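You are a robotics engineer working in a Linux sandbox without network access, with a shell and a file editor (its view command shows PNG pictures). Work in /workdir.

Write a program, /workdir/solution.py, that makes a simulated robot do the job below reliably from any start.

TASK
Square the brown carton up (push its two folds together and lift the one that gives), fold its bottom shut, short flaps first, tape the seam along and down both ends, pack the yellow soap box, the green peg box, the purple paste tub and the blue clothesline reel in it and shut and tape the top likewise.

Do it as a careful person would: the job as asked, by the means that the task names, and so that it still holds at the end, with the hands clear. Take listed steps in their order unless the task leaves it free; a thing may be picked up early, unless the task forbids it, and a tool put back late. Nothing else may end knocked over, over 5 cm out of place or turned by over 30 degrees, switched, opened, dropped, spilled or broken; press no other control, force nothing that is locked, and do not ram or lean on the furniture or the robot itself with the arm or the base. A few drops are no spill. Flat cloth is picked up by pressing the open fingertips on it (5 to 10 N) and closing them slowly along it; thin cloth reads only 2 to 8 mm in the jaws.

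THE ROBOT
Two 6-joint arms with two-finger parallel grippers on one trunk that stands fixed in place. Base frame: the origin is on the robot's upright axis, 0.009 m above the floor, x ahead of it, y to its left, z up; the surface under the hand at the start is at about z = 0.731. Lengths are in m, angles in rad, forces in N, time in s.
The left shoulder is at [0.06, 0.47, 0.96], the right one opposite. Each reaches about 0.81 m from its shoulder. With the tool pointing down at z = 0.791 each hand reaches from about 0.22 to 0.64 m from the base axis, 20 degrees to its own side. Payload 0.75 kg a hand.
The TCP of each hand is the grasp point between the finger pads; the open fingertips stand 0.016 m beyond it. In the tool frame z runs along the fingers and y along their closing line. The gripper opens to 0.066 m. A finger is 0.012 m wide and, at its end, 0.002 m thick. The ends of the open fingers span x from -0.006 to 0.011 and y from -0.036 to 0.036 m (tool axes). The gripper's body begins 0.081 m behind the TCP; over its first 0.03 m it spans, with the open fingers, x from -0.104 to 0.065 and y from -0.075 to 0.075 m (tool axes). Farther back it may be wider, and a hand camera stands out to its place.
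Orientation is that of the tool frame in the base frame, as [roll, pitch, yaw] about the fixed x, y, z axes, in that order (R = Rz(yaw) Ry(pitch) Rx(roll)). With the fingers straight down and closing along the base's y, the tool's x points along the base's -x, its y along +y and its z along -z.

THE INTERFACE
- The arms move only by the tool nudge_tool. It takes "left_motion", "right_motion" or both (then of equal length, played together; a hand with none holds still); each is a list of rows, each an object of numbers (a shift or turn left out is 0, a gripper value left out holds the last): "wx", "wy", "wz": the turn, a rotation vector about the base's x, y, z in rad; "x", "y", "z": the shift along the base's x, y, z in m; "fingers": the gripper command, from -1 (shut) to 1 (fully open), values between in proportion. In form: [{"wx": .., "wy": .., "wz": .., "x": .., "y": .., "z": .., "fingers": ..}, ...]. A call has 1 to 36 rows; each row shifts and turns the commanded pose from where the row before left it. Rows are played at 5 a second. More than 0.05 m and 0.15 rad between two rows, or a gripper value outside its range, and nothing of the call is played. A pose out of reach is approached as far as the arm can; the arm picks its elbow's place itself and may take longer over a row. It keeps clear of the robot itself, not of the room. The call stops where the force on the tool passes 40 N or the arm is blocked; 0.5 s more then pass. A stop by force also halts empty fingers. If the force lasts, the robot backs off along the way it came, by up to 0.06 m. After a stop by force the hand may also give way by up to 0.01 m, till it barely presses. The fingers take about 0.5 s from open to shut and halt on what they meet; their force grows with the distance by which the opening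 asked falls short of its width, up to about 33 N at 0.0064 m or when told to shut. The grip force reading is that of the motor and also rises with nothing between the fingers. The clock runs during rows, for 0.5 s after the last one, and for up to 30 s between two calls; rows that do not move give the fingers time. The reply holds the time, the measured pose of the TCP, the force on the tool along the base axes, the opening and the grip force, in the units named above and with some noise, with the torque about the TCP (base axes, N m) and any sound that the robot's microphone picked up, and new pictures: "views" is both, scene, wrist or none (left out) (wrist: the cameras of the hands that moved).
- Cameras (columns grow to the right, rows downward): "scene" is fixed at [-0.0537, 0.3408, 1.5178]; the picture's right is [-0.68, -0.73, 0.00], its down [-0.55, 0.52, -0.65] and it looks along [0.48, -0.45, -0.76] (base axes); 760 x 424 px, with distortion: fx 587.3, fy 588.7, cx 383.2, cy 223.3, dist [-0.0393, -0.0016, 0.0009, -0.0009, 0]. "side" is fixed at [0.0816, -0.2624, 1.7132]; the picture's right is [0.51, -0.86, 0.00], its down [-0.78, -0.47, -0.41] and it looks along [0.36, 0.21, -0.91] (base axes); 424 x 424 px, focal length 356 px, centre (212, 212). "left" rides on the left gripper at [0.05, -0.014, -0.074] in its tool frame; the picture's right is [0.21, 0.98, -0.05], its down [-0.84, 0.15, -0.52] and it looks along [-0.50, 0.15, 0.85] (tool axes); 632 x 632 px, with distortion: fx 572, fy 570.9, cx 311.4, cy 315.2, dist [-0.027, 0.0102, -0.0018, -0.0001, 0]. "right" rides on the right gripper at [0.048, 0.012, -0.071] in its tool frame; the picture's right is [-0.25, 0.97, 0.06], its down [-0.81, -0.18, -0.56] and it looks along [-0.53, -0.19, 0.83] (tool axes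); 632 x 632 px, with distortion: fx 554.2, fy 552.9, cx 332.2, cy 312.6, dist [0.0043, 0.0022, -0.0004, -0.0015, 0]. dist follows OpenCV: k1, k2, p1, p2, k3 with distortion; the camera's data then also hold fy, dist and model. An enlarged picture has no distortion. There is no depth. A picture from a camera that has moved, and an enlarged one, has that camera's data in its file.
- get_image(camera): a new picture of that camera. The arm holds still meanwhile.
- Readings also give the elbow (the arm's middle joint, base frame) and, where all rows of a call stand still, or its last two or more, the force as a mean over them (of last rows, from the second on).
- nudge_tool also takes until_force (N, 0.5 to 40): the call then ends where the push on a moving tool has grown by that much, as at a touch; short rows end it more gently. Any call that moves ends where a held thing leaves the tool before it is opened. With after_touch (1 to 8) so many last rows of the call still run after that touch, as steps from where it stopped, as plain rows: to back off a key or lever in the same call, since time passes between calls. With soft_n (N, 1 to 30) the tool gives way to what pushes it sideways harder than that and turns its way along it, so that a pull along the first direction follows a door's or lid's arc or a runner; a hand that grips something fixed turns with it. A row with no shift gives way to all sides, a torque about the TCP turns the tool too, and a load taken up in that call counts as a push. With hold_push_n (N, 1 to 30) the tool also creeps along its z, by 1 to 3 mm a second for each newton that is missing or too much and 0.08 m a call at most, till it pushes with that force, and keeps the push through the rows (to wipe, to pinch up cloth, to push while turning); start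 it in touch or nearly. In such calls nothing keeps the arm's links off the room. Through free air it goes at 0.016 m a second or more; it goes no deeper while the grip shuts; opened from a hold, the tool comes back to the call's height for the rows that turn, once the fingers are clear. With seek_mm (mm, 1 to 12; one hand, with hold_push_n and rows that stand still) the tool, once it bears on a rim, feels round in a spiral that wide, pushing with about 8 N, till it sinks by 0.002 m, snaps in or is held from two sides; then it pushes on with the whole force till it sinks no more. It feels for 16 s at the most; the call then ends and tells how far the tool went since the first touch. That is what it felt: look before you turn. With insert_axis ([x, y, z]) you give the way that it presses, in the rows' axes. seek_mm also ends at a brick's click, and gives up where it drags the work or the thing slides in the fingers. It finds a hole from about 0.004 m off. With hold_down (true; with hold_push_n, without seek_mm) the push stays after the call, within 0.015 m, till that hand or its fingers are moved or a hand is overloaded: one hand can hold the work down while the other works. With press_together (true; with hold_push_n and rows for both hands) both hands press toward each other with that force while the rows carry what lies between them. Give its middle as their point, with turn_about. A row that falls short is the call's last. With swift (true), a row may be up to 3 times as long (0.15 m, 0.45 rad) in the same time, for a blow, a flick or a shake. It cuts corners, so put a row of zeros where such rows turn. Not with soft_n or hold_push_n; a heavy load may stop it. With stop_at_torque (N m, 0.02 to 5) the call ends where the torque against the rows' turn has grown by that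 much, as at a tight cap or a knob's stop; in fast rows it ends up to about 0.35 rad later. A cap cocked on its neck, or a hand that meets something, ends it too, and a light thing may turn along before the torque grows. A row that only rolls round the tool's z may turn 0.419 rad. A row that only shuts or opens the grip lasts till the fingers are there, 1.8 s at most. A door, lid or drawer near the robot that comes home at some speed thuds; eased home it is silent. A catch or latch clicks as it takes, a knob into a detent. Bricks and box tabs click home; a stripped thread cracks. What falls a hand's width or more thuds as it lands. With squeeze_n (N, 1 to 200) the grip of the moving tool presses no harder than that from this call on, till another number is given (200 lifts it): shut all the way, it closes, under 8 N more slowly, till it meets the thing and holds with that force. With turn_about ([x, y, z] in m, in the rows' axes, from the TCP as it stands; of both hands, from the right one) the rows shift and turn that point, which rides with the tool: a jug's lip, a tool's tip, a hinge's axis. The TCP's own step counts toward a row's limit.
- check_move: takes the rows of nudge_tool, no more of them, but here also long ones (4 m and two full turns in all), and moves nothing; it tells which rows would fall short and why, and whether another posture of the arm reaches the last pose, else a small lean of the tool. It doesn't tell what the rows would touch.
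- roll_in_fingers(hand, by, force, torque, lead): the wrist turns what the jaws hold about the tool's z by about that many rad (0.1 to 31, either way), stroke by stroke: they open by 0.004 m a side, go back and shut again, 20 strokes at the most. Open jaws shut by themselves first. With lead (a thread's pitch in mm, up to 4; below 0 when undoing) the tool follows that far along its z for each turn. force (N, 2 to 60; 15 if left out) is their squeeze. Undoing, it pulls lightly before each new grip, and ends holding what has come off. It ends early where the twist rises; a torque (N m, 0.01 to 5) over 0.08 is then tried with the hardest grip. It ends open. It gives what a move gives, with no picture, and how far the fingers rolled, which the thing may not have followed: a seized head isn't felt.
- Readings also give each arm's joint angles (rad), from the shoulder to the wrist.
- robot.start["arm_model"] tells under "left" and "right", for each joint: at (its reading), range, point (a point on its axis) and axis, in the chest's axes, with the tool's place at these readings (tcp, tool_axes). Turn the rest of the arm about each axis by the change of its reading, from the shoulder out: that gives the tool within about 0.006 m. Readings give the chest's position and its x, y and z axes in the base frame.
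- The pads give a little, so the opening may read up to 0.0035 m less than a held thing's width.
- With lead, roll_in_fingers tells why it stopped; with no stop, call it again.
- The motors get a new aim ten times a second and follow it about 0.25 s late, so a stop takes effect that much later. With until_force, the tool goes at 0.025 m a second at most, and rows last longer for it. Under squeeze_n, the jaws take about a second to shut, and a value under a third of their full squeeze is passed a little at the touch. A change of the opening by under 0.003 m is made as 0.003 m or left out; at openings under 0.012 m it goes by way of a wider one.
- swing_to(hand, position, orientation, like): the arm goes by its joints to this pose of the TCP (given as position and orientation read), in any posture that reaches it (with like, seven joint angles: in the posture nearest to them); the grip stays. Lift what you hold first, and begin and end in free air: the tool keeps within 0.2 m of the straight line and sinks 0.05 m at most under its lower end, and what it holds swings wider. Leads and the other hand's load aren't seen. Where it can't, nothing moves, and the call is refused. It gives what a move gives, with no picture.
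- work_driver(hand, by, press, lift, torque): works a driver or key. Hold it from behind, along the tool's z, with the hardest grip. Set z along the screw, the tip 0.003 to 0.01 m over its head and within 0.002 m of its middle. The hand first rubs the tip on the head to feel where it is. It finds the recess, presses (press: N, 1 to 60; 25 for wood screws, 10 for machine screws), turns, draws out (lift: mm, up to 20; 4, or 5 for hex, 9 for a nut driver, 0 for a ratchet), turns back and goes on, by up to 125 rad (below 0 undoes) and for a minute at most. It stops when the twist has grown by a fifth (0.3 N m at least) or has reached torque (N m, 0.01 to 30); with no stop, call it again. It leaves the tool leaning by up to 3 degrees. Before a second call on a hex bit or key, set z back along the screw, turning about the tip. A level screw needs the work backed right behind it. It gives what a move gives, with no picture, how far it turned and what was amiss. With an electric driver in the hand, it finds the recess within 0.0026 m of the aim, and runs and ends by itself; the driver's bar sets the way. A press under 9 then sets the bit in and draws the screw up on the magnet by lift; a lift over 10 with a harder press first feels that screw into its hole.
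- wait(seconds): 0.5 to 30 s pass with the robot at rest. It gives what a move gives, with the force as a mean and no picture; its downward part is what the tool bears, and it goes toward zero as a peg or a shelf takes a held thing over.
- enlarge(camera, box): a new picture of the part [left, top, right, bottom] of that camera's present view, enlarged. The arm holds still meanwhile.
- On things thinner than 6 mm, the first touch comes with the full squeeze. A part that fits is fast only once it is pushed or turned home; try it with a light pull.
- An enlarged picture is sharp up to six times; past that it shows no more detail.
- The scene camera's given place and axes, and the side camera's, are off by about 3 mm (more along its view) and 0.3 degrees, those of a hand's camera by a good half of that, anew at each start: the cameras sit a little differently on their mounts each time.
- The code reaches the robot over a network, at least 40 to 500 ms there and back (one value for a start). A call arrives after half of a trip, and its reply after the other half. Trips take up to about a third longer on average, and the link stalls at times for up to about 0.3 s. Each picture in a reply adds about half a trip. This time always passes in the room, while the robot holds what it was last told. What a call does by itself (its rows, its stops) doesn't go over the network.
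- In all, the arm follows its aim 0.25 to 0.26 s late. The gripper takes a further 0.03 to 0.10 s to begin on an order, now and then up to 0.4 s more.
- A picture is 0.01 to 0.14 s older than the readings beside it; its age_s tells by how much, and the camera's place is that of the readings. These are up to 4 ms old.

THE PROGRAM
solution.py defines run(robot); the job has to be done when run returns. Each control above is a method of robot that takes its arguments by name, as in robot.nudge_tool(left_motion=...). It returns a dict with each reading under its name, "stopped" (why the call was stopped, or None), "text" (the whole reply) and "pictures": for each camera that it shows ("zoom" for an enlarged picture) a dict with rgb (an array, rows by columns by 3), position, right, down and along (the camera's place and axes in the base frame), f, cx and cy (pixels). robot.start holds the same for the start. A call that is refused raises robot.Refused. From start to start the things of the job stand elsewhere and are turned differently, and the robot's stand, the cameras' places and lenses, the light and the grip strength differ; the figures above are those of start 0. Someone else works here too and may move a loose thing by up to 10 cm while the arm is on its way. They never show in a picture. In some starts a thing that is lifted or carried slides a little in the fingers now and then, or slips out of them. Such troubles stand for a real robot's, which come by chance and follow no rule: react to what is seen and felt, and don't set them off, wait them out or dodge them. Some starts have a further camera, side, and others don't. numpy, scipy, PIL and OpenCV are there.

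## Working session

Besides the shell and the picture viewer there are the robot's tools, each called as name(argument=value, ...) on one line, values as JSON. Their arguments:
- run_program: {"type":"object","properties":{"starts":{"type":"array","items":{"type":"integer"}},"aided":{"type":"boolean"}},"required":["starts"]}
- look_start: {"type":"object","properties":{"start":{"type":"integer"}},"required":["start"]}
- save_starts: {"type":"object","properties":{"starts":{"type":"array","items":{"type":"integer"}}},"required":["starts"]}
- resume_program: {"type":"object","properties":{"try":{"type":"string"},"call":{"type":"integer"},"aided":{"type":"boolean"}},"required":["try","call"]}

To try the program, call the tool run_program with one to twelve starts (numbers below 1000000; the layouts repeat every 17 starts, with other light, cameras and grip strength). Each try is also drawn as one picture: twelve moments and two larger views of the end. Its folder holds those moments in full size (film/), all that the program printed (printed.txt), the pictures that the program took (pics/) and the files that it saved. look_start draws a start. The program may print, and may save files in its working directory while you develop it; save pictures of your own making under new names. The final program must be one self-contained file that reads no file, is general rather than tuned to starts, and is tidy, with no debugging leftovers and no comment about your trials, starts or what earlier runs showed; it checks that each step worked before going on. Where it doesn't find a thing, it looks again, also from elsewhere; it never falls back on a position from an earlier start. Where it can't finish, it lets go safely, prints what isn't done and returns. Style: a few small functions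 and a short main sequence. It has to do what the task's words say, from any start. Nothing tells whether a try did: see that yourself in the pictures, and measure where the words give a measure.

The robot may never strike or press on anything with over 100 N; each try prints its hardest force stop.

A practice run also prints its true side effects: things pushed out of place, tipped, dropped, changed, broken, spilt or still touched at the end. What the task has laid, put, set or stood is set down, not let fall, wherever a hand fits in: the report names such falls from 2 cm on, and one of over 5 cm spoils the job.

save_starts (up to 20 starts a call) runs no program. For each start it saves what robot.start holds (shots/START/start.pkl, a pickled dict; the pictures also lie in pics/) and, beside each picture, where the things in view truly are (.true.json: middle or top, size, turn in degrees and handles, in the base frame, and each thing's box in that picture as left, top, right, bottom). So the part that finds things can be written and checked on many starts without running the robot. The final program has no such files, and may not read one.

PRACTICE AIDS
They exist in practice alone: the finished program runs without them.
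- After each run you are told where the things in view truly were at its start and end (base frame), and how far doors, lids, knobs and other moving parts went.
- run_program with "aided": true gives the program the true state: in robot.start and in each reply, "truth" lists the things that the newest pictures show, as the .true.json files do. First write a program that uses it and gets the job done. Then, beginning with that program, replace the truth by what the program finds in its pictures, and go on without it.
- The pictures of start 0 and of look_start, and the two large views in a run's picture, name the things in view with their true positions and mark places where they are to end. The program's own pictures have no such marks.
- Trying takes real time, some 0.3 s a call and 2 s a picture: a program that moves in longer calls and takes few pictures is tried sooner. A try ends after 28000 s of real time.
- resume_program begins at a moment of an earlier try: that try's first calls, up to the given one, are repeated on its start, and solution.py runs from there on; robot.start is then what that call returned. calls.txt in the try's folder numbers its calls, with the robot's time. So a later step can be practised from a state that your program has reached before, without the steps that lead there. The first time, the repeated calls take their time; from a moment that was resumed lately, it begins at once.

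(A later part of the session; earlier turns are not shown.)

```bash
cd /workdir && cat dev/job2.py
```

```text
from job1 import *

# ---------------------------------------------------------------- folding the flaps

FAR, LEFT, NEAR, RIGHT = range(4)
ON_FLAPS, ON_BOTTOM = .187, .105


def flap(K, which, angle):
    """A flap's frame: x points outward, y along the hinge and z along the flap."""
    return K @ pose(R=rot(Z, 90 * which)) @ pose((.12, 0, -.004) if which % 2 else (.085, 0, 0), rot(Y, -angle))


def see_carton(bench, *flaps):
    """Looks at the standing carton, whose flaps should be at the given angles; gives its pose."""
    carton = bench.things['carton']
    carton.form[1:1 + len(flaps)] = flaps
    bench.look(carton, (3, 8, 8, 8, 8))
    return carton.T


def push_strokes(K, side):
    """The edge of the lower pad pushes a short flap down."""
    def stroke(turn, roll, lever):
        poses = []
        for angle, off in [(0, .035)] + [(a, .003) for a in (0, 0, 8, 16, 24, 32, 40, 50, 60, 70, 80, 90, 96, 75, 50)] + [(40, .03)]:
            R = K[:3, :3] @ aim(turn - 90 * side, min(35, 28 + .7 * angle), roll)
            poses.append(tip_at(place(flap(K, 2 - side, angle), (off, -.038 * side, lever)) + .02 * R[:, 1] * np.sign(R[2, 1]), R))
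        return poses
    return [(abs(turn) / 20 + 200 * (.064 - lever), stroke(side * turn, side * roll, lever))
            for (turn, roll), lever in product(((0, -90), (0, 90), (-15, -90), (-15, 90), (10, -90)), (.064, .056))]


def crease_strokes(K):
    """The jaws straddle the right wall and squeeze its flap against it."""
    way = ((0, 100), (8, 50), (13, 30), (19, 12), (19, -2), (20, -14), (20, -23), (19, -30), (16, -33), (13, -36), (13, -38),
           (13, -38), (22, -25), (22, 100))
    return [(abs(tilt - 5) / 5, [K @ tip_at(vec(24, y - 122, z - 4) / 1000, rot(Y, -25) @ rot(X, -tilt) @ aim(90, 90, 90)) for y, z in way])
            for tilt in (5, 15, -5)]


def turn_strokes(K, side):
    """The fingers pinch the end of a long flap and turn it down."""
    def stroke(down, roll):
        T = tip_at((0, .097, .072 - down * 2e-4), aim(-90, down, roll))
        poses = [flap(K, 1 - side, angle) @ T for angle in (0, 10, 20, 30, 40, 50, 60, 70, 78, 80, 59 - 9 * side)]
        return [poses[0] @ pose(-.05 * Z)] + poses + [poses[-1] @ pose(-.05 * Z)]
    return [(abs(down - 10) / 10, stroke(down, roll)) for down, roll in product((-10, 0, 10, 20), (0, 180))]


def seam_strokes(K):
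    """The open left fingers come down astride the seam."""
    return [(abs(turn) / 10 + abs(down - 40) / 10,
             [K @ tip_at((0, .07, z), aim(turn - 90, down)) for z in (.1, .07, .06, .045, .03, .015, .006)])
            for turn, down in product((0, -15, 15, -30), (25, 33, 40, 50))]


def crease(bench, K):
    """Folds the right short flap over so far and so long that it stays down."""
    stroke = bench.go('right', crease_strokes(K), .066)
    bench.move(dict(right=stroke[1:2]))
    for part, opening in ((stroke[2:6], .044), (stroke[6:9], .026)):
        bench.follow(dict(right=part))
        bench.grip(dict(right=opening))
    bench.follow(dict(right=stroke[9:-2]))
    bench.note('deep')  # dev
    bench.rest(60)
    bench.grip(dict(right=.066))
    bench.move(dict(right=stroke[-2:-1]), push=dict(right=NONE))
    bench.move(dict(right=stroke[-1:]))


def turn_down(bench, K, hand):
    """Turns a long flap nearly shut and keeps hold of it; gives the rest of the stroke."""
    stroke = bench.go(hand, turn_strokes(K, bench.arms[hand].side), .04)
    bench.follow({hand: stroke[1:2] * 2}, 3)
    bench.grip({hand: 0})
    bench.press({hand: bench.arms[hand].push - 2 * Z})
    bench.follow({hand: stroke[2:-2]}, 4)
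    return stroke[-2:]


def hold_seam(bench, stroke):
    """The left hand presses the long flaps down and stays there."""
    bench.follow(dict(left=stroke), 10)
    bench.press(dict(left=-10 * Z))
    print('   seam lag', np.round(bench.lag('left') * 1e3))  # dev
    see_carton(bench, 90, 90, 90)
    bench.arms['left'].holds_seam = True


def fold_shut(bench):
    """Folds the upper flaps shut, the short ones first, and leaves the left hand holding the seam down."""
    K = keep_in_reach(bench)
    strokes = {hand: bench.go(hand, push_strokes(K, arm.side), .04) for hand, arm in bench.arms.items()}
    bench.move({hand: strokes[hand][1:2] for hand in HANDS}, .05)
    bench.follow({hand: strokes[hand][2:-3] for hand in HANDS})
    bench.note('short')  # dev
    bench.rest(20)
    bench.move(dict(right=strokes['right'][-3:-1]), .05, push=dict(right=NONE))
    bench.move(dict(right=strokes['right'][-1:]), .05)
    bench.leave('right', K, (0, -.03, .04))
    crease(bench, see_carton(bench, 0, 95, 0, 55))
    near = turn_down(bench, see_carton(bench, 0, 95, 0, 95), 'right')
    bench.leave('left', K, (0, 0, .02), (0, .13, .03))
    far = turn_down(bench, see_carton(bench, 0, 90, 80), 'left')
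    bench.rest(60)
    bench.move(dict(left=far[:1], right=near[:1]), .06, push=dict(left=NONE))
    bench.grip(dict(left=.03))
    bench.move(dict(left=far[1:]))
    hold = bench.go('left', seam_strokes(see_carton(bench, 48, 90, 68)), .066)
    bench.follow(dict(left=hold[1:5]))
    bench.press(dict(right=NONE))
    bench.grip(dict(right=.016))
    bench.move(dict(right=near[1:]), .06)
    hold_seam(bench, hold[5:])


# ---------------------------------------------------------------- taping

def gun_grip(slant=30):
    """The tool's pose on the gun. The more the fingers slant along the handle, the firmer they hold it."""
    return pose(.048 * X, rot(Y, -slant) @ aim(0, 90, 180)) @ pose(.006 * Z)


def gun_strokes(G, held, spare=0):
    """The fingers come down on the handle and tip the gun up on its nose, first letting it swivel to the slant of `held`."""
    corners, pivot = np.vstack(gun_shape()['red orange yellow']) - .005 * Z, pose(.048 * X)
    inward = unit(vec(*Arm('right').shoulder[:2], G[2, 3]) - G[:3, 3])

    def stroke(slant, turn, shift, way, tip):
        swivel = rot(Y, np.degrees(np.arcsin(held[0, 2])) - slant)
        tips = [*blend(pose(), pose(R=swivel), (0, .5)), *blend(pose(R=swivel), pose(R=rot(rot(Z, way) @ Y, tip)), (0, .3, .6, 1))]
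        poses = [pose(shift * (1 - T[2, 2])) @ G @ pivot @ pose(R=rot(Z, turn)) @ T @ inv(pivot) for T in tips]
        poses = [pose((G[2, 3] - .029 + spare * (.3 - T[2, 0]) - place(T, corners)[:, 2].min()) * Z) @ T @ grip
                 for T, grip in zip(poses, blend(gun_grip(slant), held, (0, .5, 1, 1, 1, 1)))]
        return [pose(.08 * Z) @ poses[0]] + poses + [pose(.04 * Z) @ poses[-1]]
    return [(abs(slant - 20) / 40 + abs(turn) / 10 + 4 * norm(shift - .15 * G[:3, 0]) + abs(way) / 100 + (72 - tip) / 10,
             stroke(slant, turn, shift, way, tip))
            for slant, turn, shift, way, tip in product((0, 15, 28), (0, 8, -8, 16, -16), (.15 * G[:3, 0], NONE, .3 * inward, -.25 * inward),
                                                        (0, 40, -40), (72, 55))]


def gun_poses(K, held, places):
    """Tool poses from the roller's place on the carton and the gun's elevation and swing."""
    def tool(y, z, elevation, swing=0):
        R = rot(Z, swing) @ rot(X, elevation) @ np.transpose([-Y, Z, -X])
        return K @ pose((0, y, z), R) @ pose(-ROLLER) @ held
    return [tool(*numbers) for numbers in places]


def right_end_strokes(K, held):
    def stroke(e):
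        dabs = ((-.156, -.028, e), (-.13, -.04, e), (-.152, .002, e), (-.13, -.009, e), (-.152, 0, e))
        return gun_poses(K, held, [(-.17, .04, 105), *dabs, (-.145, .034, e), (-.11, .036, 100)])
    return [((130 - e) / 10, stroke(e)) for e in (130, 120, 108)]


def top_strokes(K, held, first=0):
    way = [(-.1, .034), (-.1, .018)] + [(y, .0145) for y in np.linspace(-.075, .106, 8)]
    return [(abs(e - 91) / 6, gun_poses(K, held, [(y, z, e) for y, z in way[first:]])) for e in (91, 84, 98, 76)]


def left_end_strokes(K, held):
    def stroke(e, swing):
        way = ((.125, .028, 68), (.146, .024, 48), (.147, -.014, e + 10), (.13, -.015, e), (.13, -.032, e), (.13, -.048, e + 4),
               (.146, -.046, e + 14), (.135, -.046, 58), (.16, -.045, 58), (.15, .06, 75))
        return gun_poses(K, held, [(*numbers, swing) for numbers in way])
    return [((e - 5) / 10 + swing / 1.5, stroke(e, swing)) for e, swing in product((5, 10, 15, 21, 28, 35), (0, 3, 6))]


def steady_strokes(K):
    """One left finger presses on the far flap, as near to the carton's middle as the gun's way allows."""
    def stroke(spot, R):
        return [K @ tip_at((*spot, z) - .033 * R[:, 1], R) for z in (.03, .004)]
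    return [(25 * spot[1] + abs(down - 25) / 20, stroke(spot, aim(turn - 90, down, roll))) for spot, turn, down, roll in product(
        ((.055, .02), (.065, .04), (.068, .065), (.068, .095)), (-8, -19, -30), (16, 25, 35), (-120, -105))]


def hoist_strokes(G, sign):
    """The fingers raise the end of the handle till the gun hangs from them; `sign` is that of their y in the gun's axes."""
    def stroke(first, last, shift):
        turned = level(G @ pose(R=rot(Z, 90 - 90 * sign)), 0)[:3, :3] @ aim(0, 90)
        way = [(0, .08, first), (0, 0, first)] + [(a, 0, first + (last - first) * a / 78) for a in (15, 35, 55, 68, 78)]
        return [pose(place(G, -.025 * X) + shift * (1 - cos) + (.272 * sin + .029 * (cos - 1) + up) * Z, rot(across, pitch) @ turned)
                @ pose(-.007 * Z) for a, up, pitch in way + [(78, .03, last), (78, .03, last + 30)] for cos, _, sin in rot(Y, a)[:1]]

    across, inward = np.cross(Z, G[:3, 0]), unit(vec(*Arm('right').shoulder[:2], G[2, 3]) - G[:3, 3])
    return [(abs(first) / 40 + abs(last + 15) / 60 + 3 * norm(shift - .27 * G[:3, 0]), stroke(first, last, shift))
            for first, last, shift in product((0, 25, -25), (-15, 15, -45, 40, -70), (.27 * G[:3, 0], .1 * G[:3, 0] + .1 * inward))]


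def topple_strokes(G, side):
    """The fingers take the top of the roll and tip the gun beyond its balance, to that side of its z."""
    def stroke(pitch, sign):
        R = rot(across, pitch) @ np.transpose([sign * np.cross(Z, across), sign * across, -Z])
        poses = [foot @ pose(R=rot(np.cross(Z, across), a)) @ inv(foot) @ tip_at(hub - .033 * R[:, 2], R) for a in (0, 16, 32, 48)]
        return [poses[0] @ pose(-.07 * Z), poses[0] @ pose(-.03 * Z), *poses, poses[-1] @ pose(-.05 * Z)]

    hub, across = place(G, ROLL), side * G[:3, 2]
    foot = pose(hub - .05 * Z + .027 * across)
    return [(abs(pitch) / 40, stroke(pitch, sign)) for pitch, sign in product((0, 25, -25, 45, -45), (1, -1))]


def hold_gun(bench):
    """Sees how the gun lies in the fingers; it may have swivelled round their pads or slid along them."""
    guesses = [gun_grip() @ pose((.01 - slid) * Z, rot(Y, swivel)) @ pose(-.01 * Z) for swivel, slid in product((0, -15, 15, 32), (0, .015))]
    return bench.check_grip(bench.things['gun'], ROLLER, guesses)


def find_gun(bench):
    """Looks for the gun anywhere on the table, lying on either face or standing on either edge."""
    def fitted(R):
        gun.T = pose((*spot, bench.table + max(.029, -(corners @ R[2]).min())), R)
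        return bench.discover(gun, views, radius, range(0, 360, 12)), gun.T

    gun, corners = bench.things['gun'], np.vstack(gun_shape()['red orange yellow'])
    spots = [(gun.T[:2, 3], .3), ((.42, -.75), .3), ((.38, -.5), .3), ((.35, -.1), .3)]
    while spots:
        spot, radius = spots.pop(0)
        gun.T = gun.T if radius < .3 else pose((spot[0] - .1, spot[1], bench.table))
        with suppress(Failed):
            bench.watch('right', gun, down=60, distance=.35 + radius / 2)
        views = bench.views(gun, False)
        sure, gun.T = max(map(fitted, (np.eye(3), rot(X, 180), rot(Y, -21) @ rot(X, -90), rot(Y, -7) @ rot(X, 90))), key=lambda seen: seen[0])
        bench.show(gun, f'found {sure:.2f} up{gun.T[2, 1:3].round()}')  # dev
        if sure > .65 and radius < .3:
            return
        if sure > .4 and radius == .3:
            spots.insert(0, (gun.T[:2, 3], .15))
    raise Failed('the gun is not to be seen')


def hoist_gun(bench):
    """Lets the gun dangle from the end of its handle and lays it down right side up where it is easy to take."""
    def laying(G):
        return [(cost, poses[:0:-1]) for cost, poses in hoist_strokes(G, sign)[::2]]

    def costs(G):
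        yield bench.crowding(gun, .03)
        yield bench.rate('right', laying(G), .05, ('gun',))
        yield bench.rate('right', gun_strokes(G, gun_grip()), .05, ('gun',), 0)

    gun = bench.things['gun']
    sign = min((1, -1), key=lambda s: bench.rate('right', hoist_strokes(gun.T, s), .05, ('gun',), .003))
    G = bench.best_place(gun, [(5 * np.hypot(x, y) + abs(turn) / 60, pose((x, y, 0)) @ gun.home @ pose(R=rot(Z, turn)))
                               for x, y, turn in product((0, -.06, .06), (0, -.06, .06), (0, -30, 30))], costs)
    stroke = bench.approach('right', gun, lambda: hoist_strokes(gun.T, sign), .05)
    if not grip_handle(bench, stroke[1]):
        raise Failed('the gun cannot be gripped')
    bench.carry('right', gun, .3)
    bench.move(dict(right=stroke[2:]), .08, push=dict(right=NONE))
    across = sign * bench.tool('right')[:3, 1]
    gun.T = pose(place(bench.tool('right'), .007 * Z) - .025 * Z, np.transpose([-Z, across, np.cross(across, Z)]))
    bench.carry('right', gun, .4)
    bench.check_grip(gun)
    lay_gun(bench, bench.go('right', laying(G), but=('table',), enough=-1), G)


def topple_gun(bench):
    """Tips over a gun that stands on edge, right side up if there is room for that."""
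    def cost(side):
        fallen = Thing('gun', gun_shape, gun.T @ pose(.08 * side * Z))
        return side + bench.crowding(fallen, .01) + bench.rate('right', topple_strokes(gun.T, side), .066, ('gun',), .003)

    gun = bench.things['gun']
    best = min((-1, 1), key=cost)
    stroke = bench.approach('right', gun, lambda: topple_strokes(gun.T, best), .066)
    bench.follow(dict(right=stroke[1:3]), 3, .04)
    bench.grip(dict(right=.046))
    bench.move(dict(right=stroke[3:-1]), .05, push=dict(right=NONE))
    bench.grip(dict(right=.066))
    bench.move(dict(right=stroke[-1:]), .05)


def right_gun(bench):
    """Finds a gun that may have fallen, and tips, slides or turns it over till it can be taken."""
    def possible(strokes):
        return bench.rate('right', strokes(gun.T, 1) + strokes(gun.T, -1), .05, ('gun',), .003) < 5

    gun = bench.things['gun']
    for _ in range(5):
        find_gun(bench)
        up = round(gun.T[2, 2])
        if up > 0 and bench.rate('right', gun_strokes(gun.T, gun_grip()), .05, ('gun',), 0) < 5:
            return
        if up and possible(hoist_strokes):
            hoist_gun(bench)
        elif not up and possible(topple_strokes):
            topple_gun(bench)
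        else:
            top, way = place(gun.T, ROLL) + (.027 if up else .054) * Z, shorten(place(gun.home - gun.T, ROLL) * (1, 1, 0), .1)
            bench.drag('right', gun, place(inv(gun.T), top), top + way, 9)
    raise Failed('the gun lies where it cannot be taken')


def grip_handle(bench, T):
< truncated lines 298-326 >
...ench)


def lay_gun(bench, stroke, G):
    """Lowers the gun along the stroke till it rests at G, and lets go."""
    gun = bench.things['gun']
    bench.move(dict(right=stroke[1:]), .05)
    bench.follow(dict(right=[pose(-.004 * Z) @ stroke[-1]]), 2, .03, -5 * Z)
    bench.release(gun, .05, G[2, 3])
    bench.leave('right', G, .09 * Z)
    gun.T = G
    bench.look(gun)
    if norm(place(gun.T - G, .094 * X)) > .035 or abs(heading(inv(G) @ gun.T)) > 24:
        raise Failed('the gun does not lie in its place')
    gun.astray = False


def put_gun(bench, G):
    for _ in range(2):
        stroke = bench.go('right', [(cost, poses[:0:-1]) for cost, poses in gun_strokes(G, hold_gun(bench), .014)], but=(), enough=-.003)
    lay_gun(bench, stroke, G)


def roll(bench, normal, force, poses):
    """Leads the roller through the poses on a face; gives at how many of them tape was heard to unroll.

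    While none is heard, it presses harder. On a wall the gun may twist down in the jaws, which prises them open
    and lets it swivel; the wrist makes up for both.
    """
    def twisted():
        return np.clip((bench.width('right') - .0218) / .00025, 0, 16) * norm(normal[:2])

    arm, sunk, laid = bench.arms['right'], 0, []
    for T in poses:
        bench.heard, spot, sway = '', place(T, arm.push_at), T[:3, :3] @ np.cross(Z, arm.push_at)
        due = not laid or norm(spot - laid[-1]) > .024
        for _ in range(8):
            turn = twisted()
            righting = pose(R=rot(Z, np.copysign(turn, sway[2])) @ rot(np.cross(arm.push_at, Z), .25 * turn))
            bench.follow(dict(right=[pose(sunk * normal) @ T @ righting]), 3, .04, force * normal)
            give, short = normal @ arm.give() @ normal, bench.lag('right') @ normal
            slack, too_hard = np.radians(twisted() - turn) * abs(sway @ normal), short - .15 * force * give
            print(f'{force + short / give:.0f}N{(sunk - short - slack) * 1e3:.0f}t{twisted():.0f}', end=' ')  # dev
            if 'rip' in bench.heard or not due or too_hard > 0 or turn > 15 or sunk - short - slack > .014:
                sunk -= max(too_hard, 0)
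                if twisted() < turn + 3:
                    break
            else:
                sunk += np.clip(give - short, .002, .011) - slack
        laid += [spot] * ('rip' in bench.heard)
        bench.rolled(T is poses[-1])  # dev
    return len(laid)


def trim_gun(bench):
    """Sees how the gun hangs in the fingers. If it has swivelled, a looser grip lets it swing back."""
    held, here = hold_gun(bench), bench.tool('right')
    if place(held, .01 * Z)[2] > -.003:
        raise Failed('the gun has slid in the fingers')
    if held[0, 2] > gun_grip(40)[0, 2]:
        G = pose(.01 * Z) @ here @ inv(held)
        stroke = bench.onward('right', [(abs(turn) / 10, [G @ pose(.045 * Z, rot(Z, turn)) @ gun_grip(6), G @ gun_grip()])
                                        for turn in (0, 12, -12)])
        bench.move(dict(right=stroke[:1]))
        for squeeze in (12, 200):
            bench.grip(dict(right=0), squeeze_n=squeeze)
        bench.move(dict(right=stroke[1:]))
        held = hold_gun(bench)
    return held


def tape_right_end(bench):
    """Dabs the tape on the right end, low down and near the top."""
    held, K = trim_gun(bench), see_carton(bench)
    end = bench.onward('right', right_end_strokes(K, held))
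    bench.move(dict(right=end[:2]))
    for on, off in (end[2:4], end[4:6]):
        roll(bench, K[:3, 1], 4.5, [on])
        bench.move(dict(right=[off]), .05, push=dict(right=NONE))
    bench.move(dict(right=end[6:]), .06)


def tape_seam(bench):
    """Runs the gun along the seam; the left hand leaves it once the tape holds the flaps."""
    K = see_carton(bench)
    top = bench.onward('right', top_strokes(K, hold_gun(bench)))
    bench.follow(dict(right=top[:1] * 2), 3)
    if roll(bench, -Z, 8, top[1:5]) < 2:
        raise Failed('the tape does not stick')
    bench.leave('left', K, (0, 0, .04), (.12, .15, .1))
    roll(bench, -Z, 8, bench.onward('right', top_strokes(see_carton(bench), hold_gun(bench), 5)))
    bench.leave('right', K, .015 * Z)


def tape_left_end(bench):
    """Runs the gun down the left end while the left hand steadies the carton, and cuts the tape."""
    held, K = trim_gun(bench), see_carton(bench)
    end = bench.onward('right', left_end_strokes(K, held))
    bench.move(dict(right=end[:2]), .06)
    bench.follow(dict(right=end[2:3] * 2), 2, .05)
    steady = bench.go('left', steady_strokes(K), .066, enough=.02, other=bench.swept('right', end[3:7]))
    bench.follow(dict(left=steady[1:]), 3)
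    bench.press(dict(left=bench.arms['left'].push - 19 * Z))
    roll(bench, -K[:3, 1], 2.5, end[3:4])
    roll(bench, -K[:3, 1], 4.5, end[3:6])
    bench.move(dict(right=end[6:7]), .05, push=dict(right=NONE))
    bench.leave('left', K, (0, 0, .04), (.12, .15, .1))
    bench.move(dict(right=end[7:]), .06)


def tape_tints(K, view):
    """How much more orange than the card at either side each spot is, along the seam and down both ends."""
    spots = [(vec(0, y, .002), Z) for y in np.linspace(-.108, .108, 19)]
    spots += [(vec(0, .122 * side, z), side * Y) for side, z in product((-1, 1), (-.013, -.024, -.034))]
    uv = view.project(place(K, [[spot + x * X for x in (-.05, -.012, .012, .05)] for spot, _ in spots]))
    orange, eye = sample(ndimage.uniform_filter(view.chroma @ (.5, -.85), 5), uv), place(inv(K), view.T[:3, 3])
    seen = (orange > .2).all(1) & [unit(eye - spot) @ normal > .2 for spot, normal in spots]
    return orange @ (-.5, .5, .5, -.5) * seen


def is_taped(bench):
    """Looks at both ends, from more places if need be, till tape has been seen at every spot."""
    carton, tints = bench.things['carton'], 0
    for more, down in ((0, 40), (-30, 25), (30, 52)):
        for hand, turn in (('right', 40), ('left', 0)):
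            end = Thing('end', partial(box_shape, 'orange'), carton.T @ pose((0, .13 * bench.arms[hand].side, -.05)), (.1, .002, .05))
            bench.watch(hand, end, turn + more, down=down, distance=.35)
        K = see_carton(bench, 90, 90, 90)
        tints = np.maximum(tints, np.max([tape_tints(K, view) for view in bench.views(carton)], 0))
        print('   tint', *np.int32(tints * 100))  # dev
        if tints.min() > .14:
            return True
    return False


def tape(bench, rest):
    """Tapes the upper seam unless an earlier attempt has done so, and lays the gun at `rest`."""
    if bench.arms['left'].holds_seam or not is_taped(bench):
        keep_in_reach(bench)
        if not bench.arms['left'].holds_seam:
            hold_seam(bench, bench.go('left', seam_strokes(see_carton(bench)), .066)[1:])
        take_gun(bench)
        K, held = bench.things['carton'].T, gun_grip(34)
        bench.go('right', [(a + b, end + top) for (a, end), (b, top) in product(right_end_strokes(K, held), top_strokes(K, held))])
        tape_right_end(bench)
        tape_seam(bench)
        tape_left_end(bench)
    else:
        take_gun(bench)
    put_gun(bench, rest)
    if not is_taped(bench):
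        raise Failed('the tape has a gap')


# ---------------------------------------------------------------- standing the carton up and turning it over

def raise_strokes(K, site):
    """The right hand pinches the upper bottom flap of the lying carton and carries the carton upright to the site."""
    middles = blend(K @ pose(-.0505 * Z, rot(Y, 90)), site @ pose(-.0505 * Z), (.1, .3, .6, .9, 1, 1))
    way = [pose((*M[:2, 3], site[2, 3] - ON_FLAPS + up + rot(Y, angle)[0] @ (.089, 0, .1365)), M[:3, :3] @ rot(Y, angle - 90 + sag))
           @ pose(.0505 * Z) for M, angle, up, sag in zip(middles, (20, 45, 70, 90, 90, 90), (.01, .02, .03, .03, .025, 0), (0, 2, 3, 0, 0, 0))]

    def stroke(y, slant, roll):
        T = tip_at((.002, y, .05 + slant * 2e-4), aim(-90, 90 + slant, roll))
        poses = [pose(-.012 * Z) @ flap(K, FAR, -20) @ T] + [flap(W, FAR, 0) @ T for W in way]
        return [poses[0] @ pose(-.06 * Z)] + poses + [poses[-1] @ pose(-.05 * Z)]
    return [(abs(y) * 20, stroke(y, slant, roll))
            for (y, slant), roll in product(((.04, -25), (0, 0), (0, 25), (-.04, 45), (-.065, 60), (-.085, 80)), (0, 180))]


def clamp_strokes(K, site, side, over=True):
    """The hands carry the carton by its ends; if the right one is to roll it over, the left one is its pivot."""
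    start, end = K @ pose(-(.064 if over else .039) * Z), site @ pose(-.039 * Z)
    way = blend(start, end, np.linspace(0, 1, 7))
    way[:, 2, 3] = K[2, 3]

    def stroke(roll, turn):
        def grip(out, tilt, share):
            return tip_at((0, side * (.122 + out), 0), aim(turn * share - 90 * side, tilt, roll * share))

        return ([pose(.08 * Z) @ start @ grip(.03, 14, 1), start @ grip(.03, 14, 1), start @ grip(0, 14, 1)]
                + [T @ grip(0, 0 if roll else 7, 1 - i / 6) for i, T in enumerate(way)]
                + [pose(up * Z) @ end @ grip(out, 14, 0) for up, out in ((.02, 0), (0, 0), (0, .025), (.1, .03))])
    return [(abs(turn) / 5, stroke(roll, turn))
            for roll, turn in product((180, -180) if over and side < 0 else (0,), (0,) if over else (0, -15, 15, -30))]


def sites(bench, height):
    """Poses for the carton, the cheaper the better both arms reach round it."""
    return [(10 * np.hypot(x - .39, y + .21) + abs(yaw - 60 - 180 * y) / 10, pose((x, y, bench.table + height), rot(Z, yaw)))
            for x, y, yaw in product(np.arange(.33, .48, .02), np.arange(-.29, -.08, .02), range(0, 40, 5))]


def working_costs(bench, K):
    """The costs of shutting and taping the carton where it stands at K."""
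    for strokes in (left_end_strokes, right_end_strokes, top_strokes):
        yield bench.rate('right', strokes(K, gun_grip(39)), .026, ('carton', 'gun'))
    yield bench.rate('right', crease_strokes(K), .066)
    for hand, strokes in product(HANDS, (push_strokes, turn_strokes)):
        yield bench.rate(hand, strokes(K, bench.arms[hand].side), .04, ('carton', *GOODS))


def stand_up(bench):
    """Stands the carton bottom up and square where the arms can work on it."""
    def costs(K):
        yield bench.crowding(carton, .02, .03)
        yield from working_costs(bench, K)
        yield bench.rate('right', raise_strokes(start, K), .05)
        yield bench.rate('right', grasps, .05, ('gun',), 0)
        for hand, arm in bench.arms.items():
            yield bench.rate(hand, [(0, poses[:10]) for _, poses in clamp_strokes(K, K, arm.side)], .025, ('carton', 'gun'))

    carton = bench.things['carton']
    start, grasps = carton.T, gun_strokes(bench.things['gun'].T, gun_grip())
    site = bench.best_place(carton, sites(bench, ON_FLAPS), costs)
    stroke = bench.approach('right', carton, lambda: raise_strokes(carton.T, site), .05)
    bench.move(dict(right=stroke[1:2]), .06)
    bench.grip(dict(right=0))
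    bench.move(dict(right=stroke[2:-2]), .07)
    carton.T = pose(.02 * Z) @ site
    bench.watch('left', carton, down=60)
    bench.look(carton, (3, 4), (.02, .02, .01, .05, .05, .1))
    grip = inv(level(carton.T, site[2, 3])) @ stroke[-2]
    tipped = site @ pose((-.087, 0, -ON_FLAPS - .002), rot(Y, -4)) @ pose((.087, 0, ON_FLAPS))
    bench.move(dict(right=[pose(.015 * Z) @ tipped @ grip, tipped @ grip]), .04)
    carton.T = tipped
    for _ in range(4):
        bench.look(carton, (3, 4), (.02, .02, .005, .02, .03, .1))
        if abs(carton.form[0]) < 1:
            break
        grip = pose(-np.clip(carton.form[0], -6, 6) * .003 * Y) @ grip
        bench.move(dict(right=[tipped @ grip]), .03)
    bench.move(dict(right=[site @ grip]), .03)
    bench.grip(dict(right=.05))
    bench.leave('right', bench.tool('right'), (0, 0, -.05))
    carton.T = site
    see_carton(bench, 0)


def tape_bottom(bench):
    """Tapes the bottom and lays the gun where it is out of the way of the hand that turns the carton over."""
    def costs(G):
        yield bench.crowding(gun, .03)
        yield min(bench.rate('right', clamp_strokes(K, pose((ON_BOTTOM - ON_FLAPS) * Z) @ K, -1), .05, enough=.025), 30)
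        yield bench.rate('right', gun_strokes(G, gun_grip()), .05, ('gun',), 0)

    gun, K = bench.things['gun'], bench.things['carton'].T
    home = gun.T if gun.home is None else gun.home
    shifts = [vec(x, y, 0) for x, y in product(np.arange(-.15, .16, .05), np.arange(-.2, .01, .05))]
    tape(bench, bench.best_place(gun, [(5 * norm(shift), pose(shift) @ home) for shift in shifts], costs))


def tape_top(bench):
    tape(bench, bench.things['gun'].home)


def is_packed(bench, good):
    corners = place(inv(bench.things['carton'].T), good.corners())
    return (np.abs(corners.mean(0)[:2]) < (.075, .11)).all() and corners[:, 2].max() < -.005


def carry_carton(bench, over):
    """Takes the carton between both hands to where they can work on it, and on the way turns it over or not."""
    def costs(site):
        yield bench.crowding(carton, .015, .03, packed)
        for hand, arm in bench.arms.items():
            yield bench.rate(hand, clamp_strokes(K, site, arm.side, over), .025, ('carton', *packed))
        yield from working_costs(bench, site)

    def both(first, last):
        return {hand: strokes[hand][first:last] for hand in HANDS}

    def clamp(T, down=0):
        return {hand: -10 * arm.side * T[:3, 1] - down * Z for hand, arm in bench.arms.items()}

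    carton, K = bench.things['carton'], see_carton(bench)
    packed = [name for name in GOODS if is_packed(bench, bench.things[name])]
    before, after = carton.form, vec(-carton.form[0], 0, 0, 0, 0, 90) if over else carton.form
    try:
        carton.form = after
        site = bench.best_place(carton, sites(bench, ON_BOTTOM if after[5] else ON_FLAPS), costs)
    finally:
        carton.form = before
    strokes = {hand: bench.go(hand, clamp_strokes(K, site, arm.side, over), .05 * (hand == 'right'), ('carton', *packed))
               for hand, arm in bench.arms.items()}
    bench.move(both(1, 2))
    bench.follow({hand: blend(*strokes[hand][1:3], (.8, 1)) for hand in HANDS}, 2)
    bench.press(clamp(K))
    bench.move(both(3, 4), .06)
    bench.move(both(4, 10), .08, push=clamp(site))
    bench.note('180')  # dev
    bench.move(both(10, 11), .08)
    bench.move(both(11, 12), .03, push=clamp(site, 2))
    bench.press(dict(left=NONE, right=NONE))
    bench.move(both(12, 14), .08)
    carton.T, carton.form = site, after
    shift = see_carton(bench) @ inv(K)
    for good in map(bench.things.get, packed):
        good.T = shift @ good.T


def keep_in_reach(bench):
    """Brings the carton back if it has been shoved to where the arms cannot work on it; gives its pose."""
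    K = see_carton(bench)
    print('   reach', round(sum(working_costs(bench, K)), 1))  # dev
    if sum(working_costs(bench, K)) > 9:
        if bench.arms['left'].holds_seam:
            bench.leave('left', K, .1 * Z)
            see_carton(bench, 53, 90, 53)
        carry_carton(bench, False)
    return bench.things['carton'].T
```

```bash
cd /workdir && sed -n 296,328p dev/job2.py; dev/l 126_start66 270 420
```

```text
def grip_handle(bench, T):
    """Lowers the right hand to T and shuts it loosely; if the handle is not there, it draws back and gives False."""
    bench.follow(dict(right=[pose(.035 * Z) @ T]), 3)
    if bench.follow(dict(right=[pose(.005 * Z) @ T, T]), 3, .04) and norm(bench.lag('right')) < .01:
        bench.grip(dict(right=0), squeeze_n=12)
        if .018 < bench.width('right') < .034:
            return True
    bench.grip(dict(right=.05), squeeze_n=200)
    bench.leave('right', pose(), .08 * Z)
    return False


def take_gun(bench):
    gun = bench.things['gun']
    if gun.astray:
        right_gun(bench)
    for _ in range(3):
        stroke = bench.approach('right', gun, lambda: gun_strokes(gun.T, gun_grip()), .05)
        if grip_handle(bench, stroke[1]):
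            break
    else:
        raise Failed('the gun cannot be gripped')
    gun.home, gun.astray = gun.T if gun.home is None else gun.home, True
    bench.carry('right', gun, .25)
    bench.move(dict(right=stroke[2:4]), .06, push=dict(right=NONE))
    bench.grip(dict(right=0), squeeze_n=200)
    gun.T = bench.measured('right') @ inv(gun_grip())
    bench.carry('right', gun, .4, (.12, .015, 0))
    bench.move(dict(right=stroke[4:]), .08)
    hold_gun(bench)


272 carton q0.93 (347 -242)18 err (-7 -2 -5) r(0 0 0) -2/-2 90/90 90/90 90/90 96/94
== 272 done: folding the bottom shut
place gun [ 418. -746.] 49 1.2 [0.  0.5 0.2]
276 carton q0.93 (347 -242)18 err (-7 -2 -5) r(0 0 0) -2/-2 90/90 90/90 90/90 96/94
reach 3.1
282 gun q0.85 (364 -645)48 err (-12 3 -4)(-8 -1 -4)
293 held(45 2 -7)a32 w22 gun q0.79 (461 -541)44 err (-9 -3 -9)(-5 -2 -9)
[294] thud / stopped in row 10 (right hand): the held thing left the tool
!! 295 a thing has slipped out of the fingers ['tape_bottom:575', 'tape:469', 'go:50', 'go:424', 'travel:469', 'cover:464', 'play:54', 'play:319']
place gun [ 414. -745.] 48 1.3 [0.  0.5 0.2]
302 carton q0.94 (348 -242)18 err (-6 -3 -5) r(0 0 0) -2/-2 90/90 90/90 89/90 96/93
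reach 3.1
309 found 0.22 up[0. 1.] gun q0.00 (123 -589)23 err (-347 -51 -257)(-159 5 -32)
314 found 0.69 up[-1.  0.] gun q0.62 (117 -685)-30 err (-353 -147 -252)(-248 -19 18)
318 found 0.43 up[1. 0.] gun q0.43 (177 -687)149 err (-293 -149 -256)(-186 -29 39)
323 found 0.81 up[0. 1.] gun q0.40 (268 -461)146 err (-202 77 -256)(-429 99 -31)
328 found 0.76 up[ 0. -1.] gun q0.55 (266 -451)138 err (-204 87 -256)(-67 -174 -31)
place gun [ 364. -645.] 48 0.4 [0.  0.1 0.2]
335 gun q0.75 (271 -441)143 err (-7 -5 1)(-8 -4 -14)
340 gun q0.78 (276 -439)143 err (-4 -5 -2)(-4 -6 -17)
[341] stopped in row 5 (right hand): the force on the tool passed its limit at 43 N (the readings are from after the stop)
[343] stopped in row 6 (right hand): the force on the tool passed its limit at 55 N (the readings are from after the stop)
!! 346 the gun cannot be gripped ['tape_bottom:575', 'tape:467', 'take_gun:312', 'right_gun:288', 'hoist_gun:250']
place gun [ 414. -745.] 48 1.3 [0.  0.5 0.2]
352 carton q0.83 (375 -233)18 err (-7 -3 -4) r(0 0 0) -2/-2 79/86 90/90 79/79 96/95
reach 3.7
359 found 0.80 up[ 0. -1.] gun q0.44 (275 -427)142 err (-7 1 1)(-3 3 -14)
364 found 0.68 up[0. 1.] gun q0.32 (269 -414)142 err (-13 14 1)(-378 303 -14)
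375 gun q0.65 (288 -420)140 err (-1 -8 0)(-360 293 -17)
379 gun q0.71 (288 -418)139 err (-2 -7 -3)(-359 295 -18)
389 held(40 1 5)a62 w27 gun q0.23 (196 -311)118 err (-4 57 53)(-191 152 15)
[392] thud / stopped in row 22 (right hand): the held thing left the tool
!! 393 a thing has slipped out of the fingers ['tape_bottom:575', 'tape:469', 'go:50', 'go:424', 'travel:469', 'cover:464', 'play:54', 'play:319']
place gun [ 414. -745.] 48 1.7 [0.  0.9 0.2]
400 carton q0.70 (375 -234)18 err (-8 -3 -4) r(0 0 0) -2/-2 74/83 90/89 74/74 96/93
reach 3.7
407 found 0.17 up[ 0. -1.] gun q0.00 (181 -406)96 err (-107 -7 -711)(-130 -429 -561)
412 found 0.00 up[0. 1.] gun q0.00 (169 -583)96 err (-119 -184 -711)(-192 -141 -561)
417 found 0.05 up[-1.  0.] gun q0.05 (178 -322)175 err (-110 77 -706)(-136 -341 -512)
```

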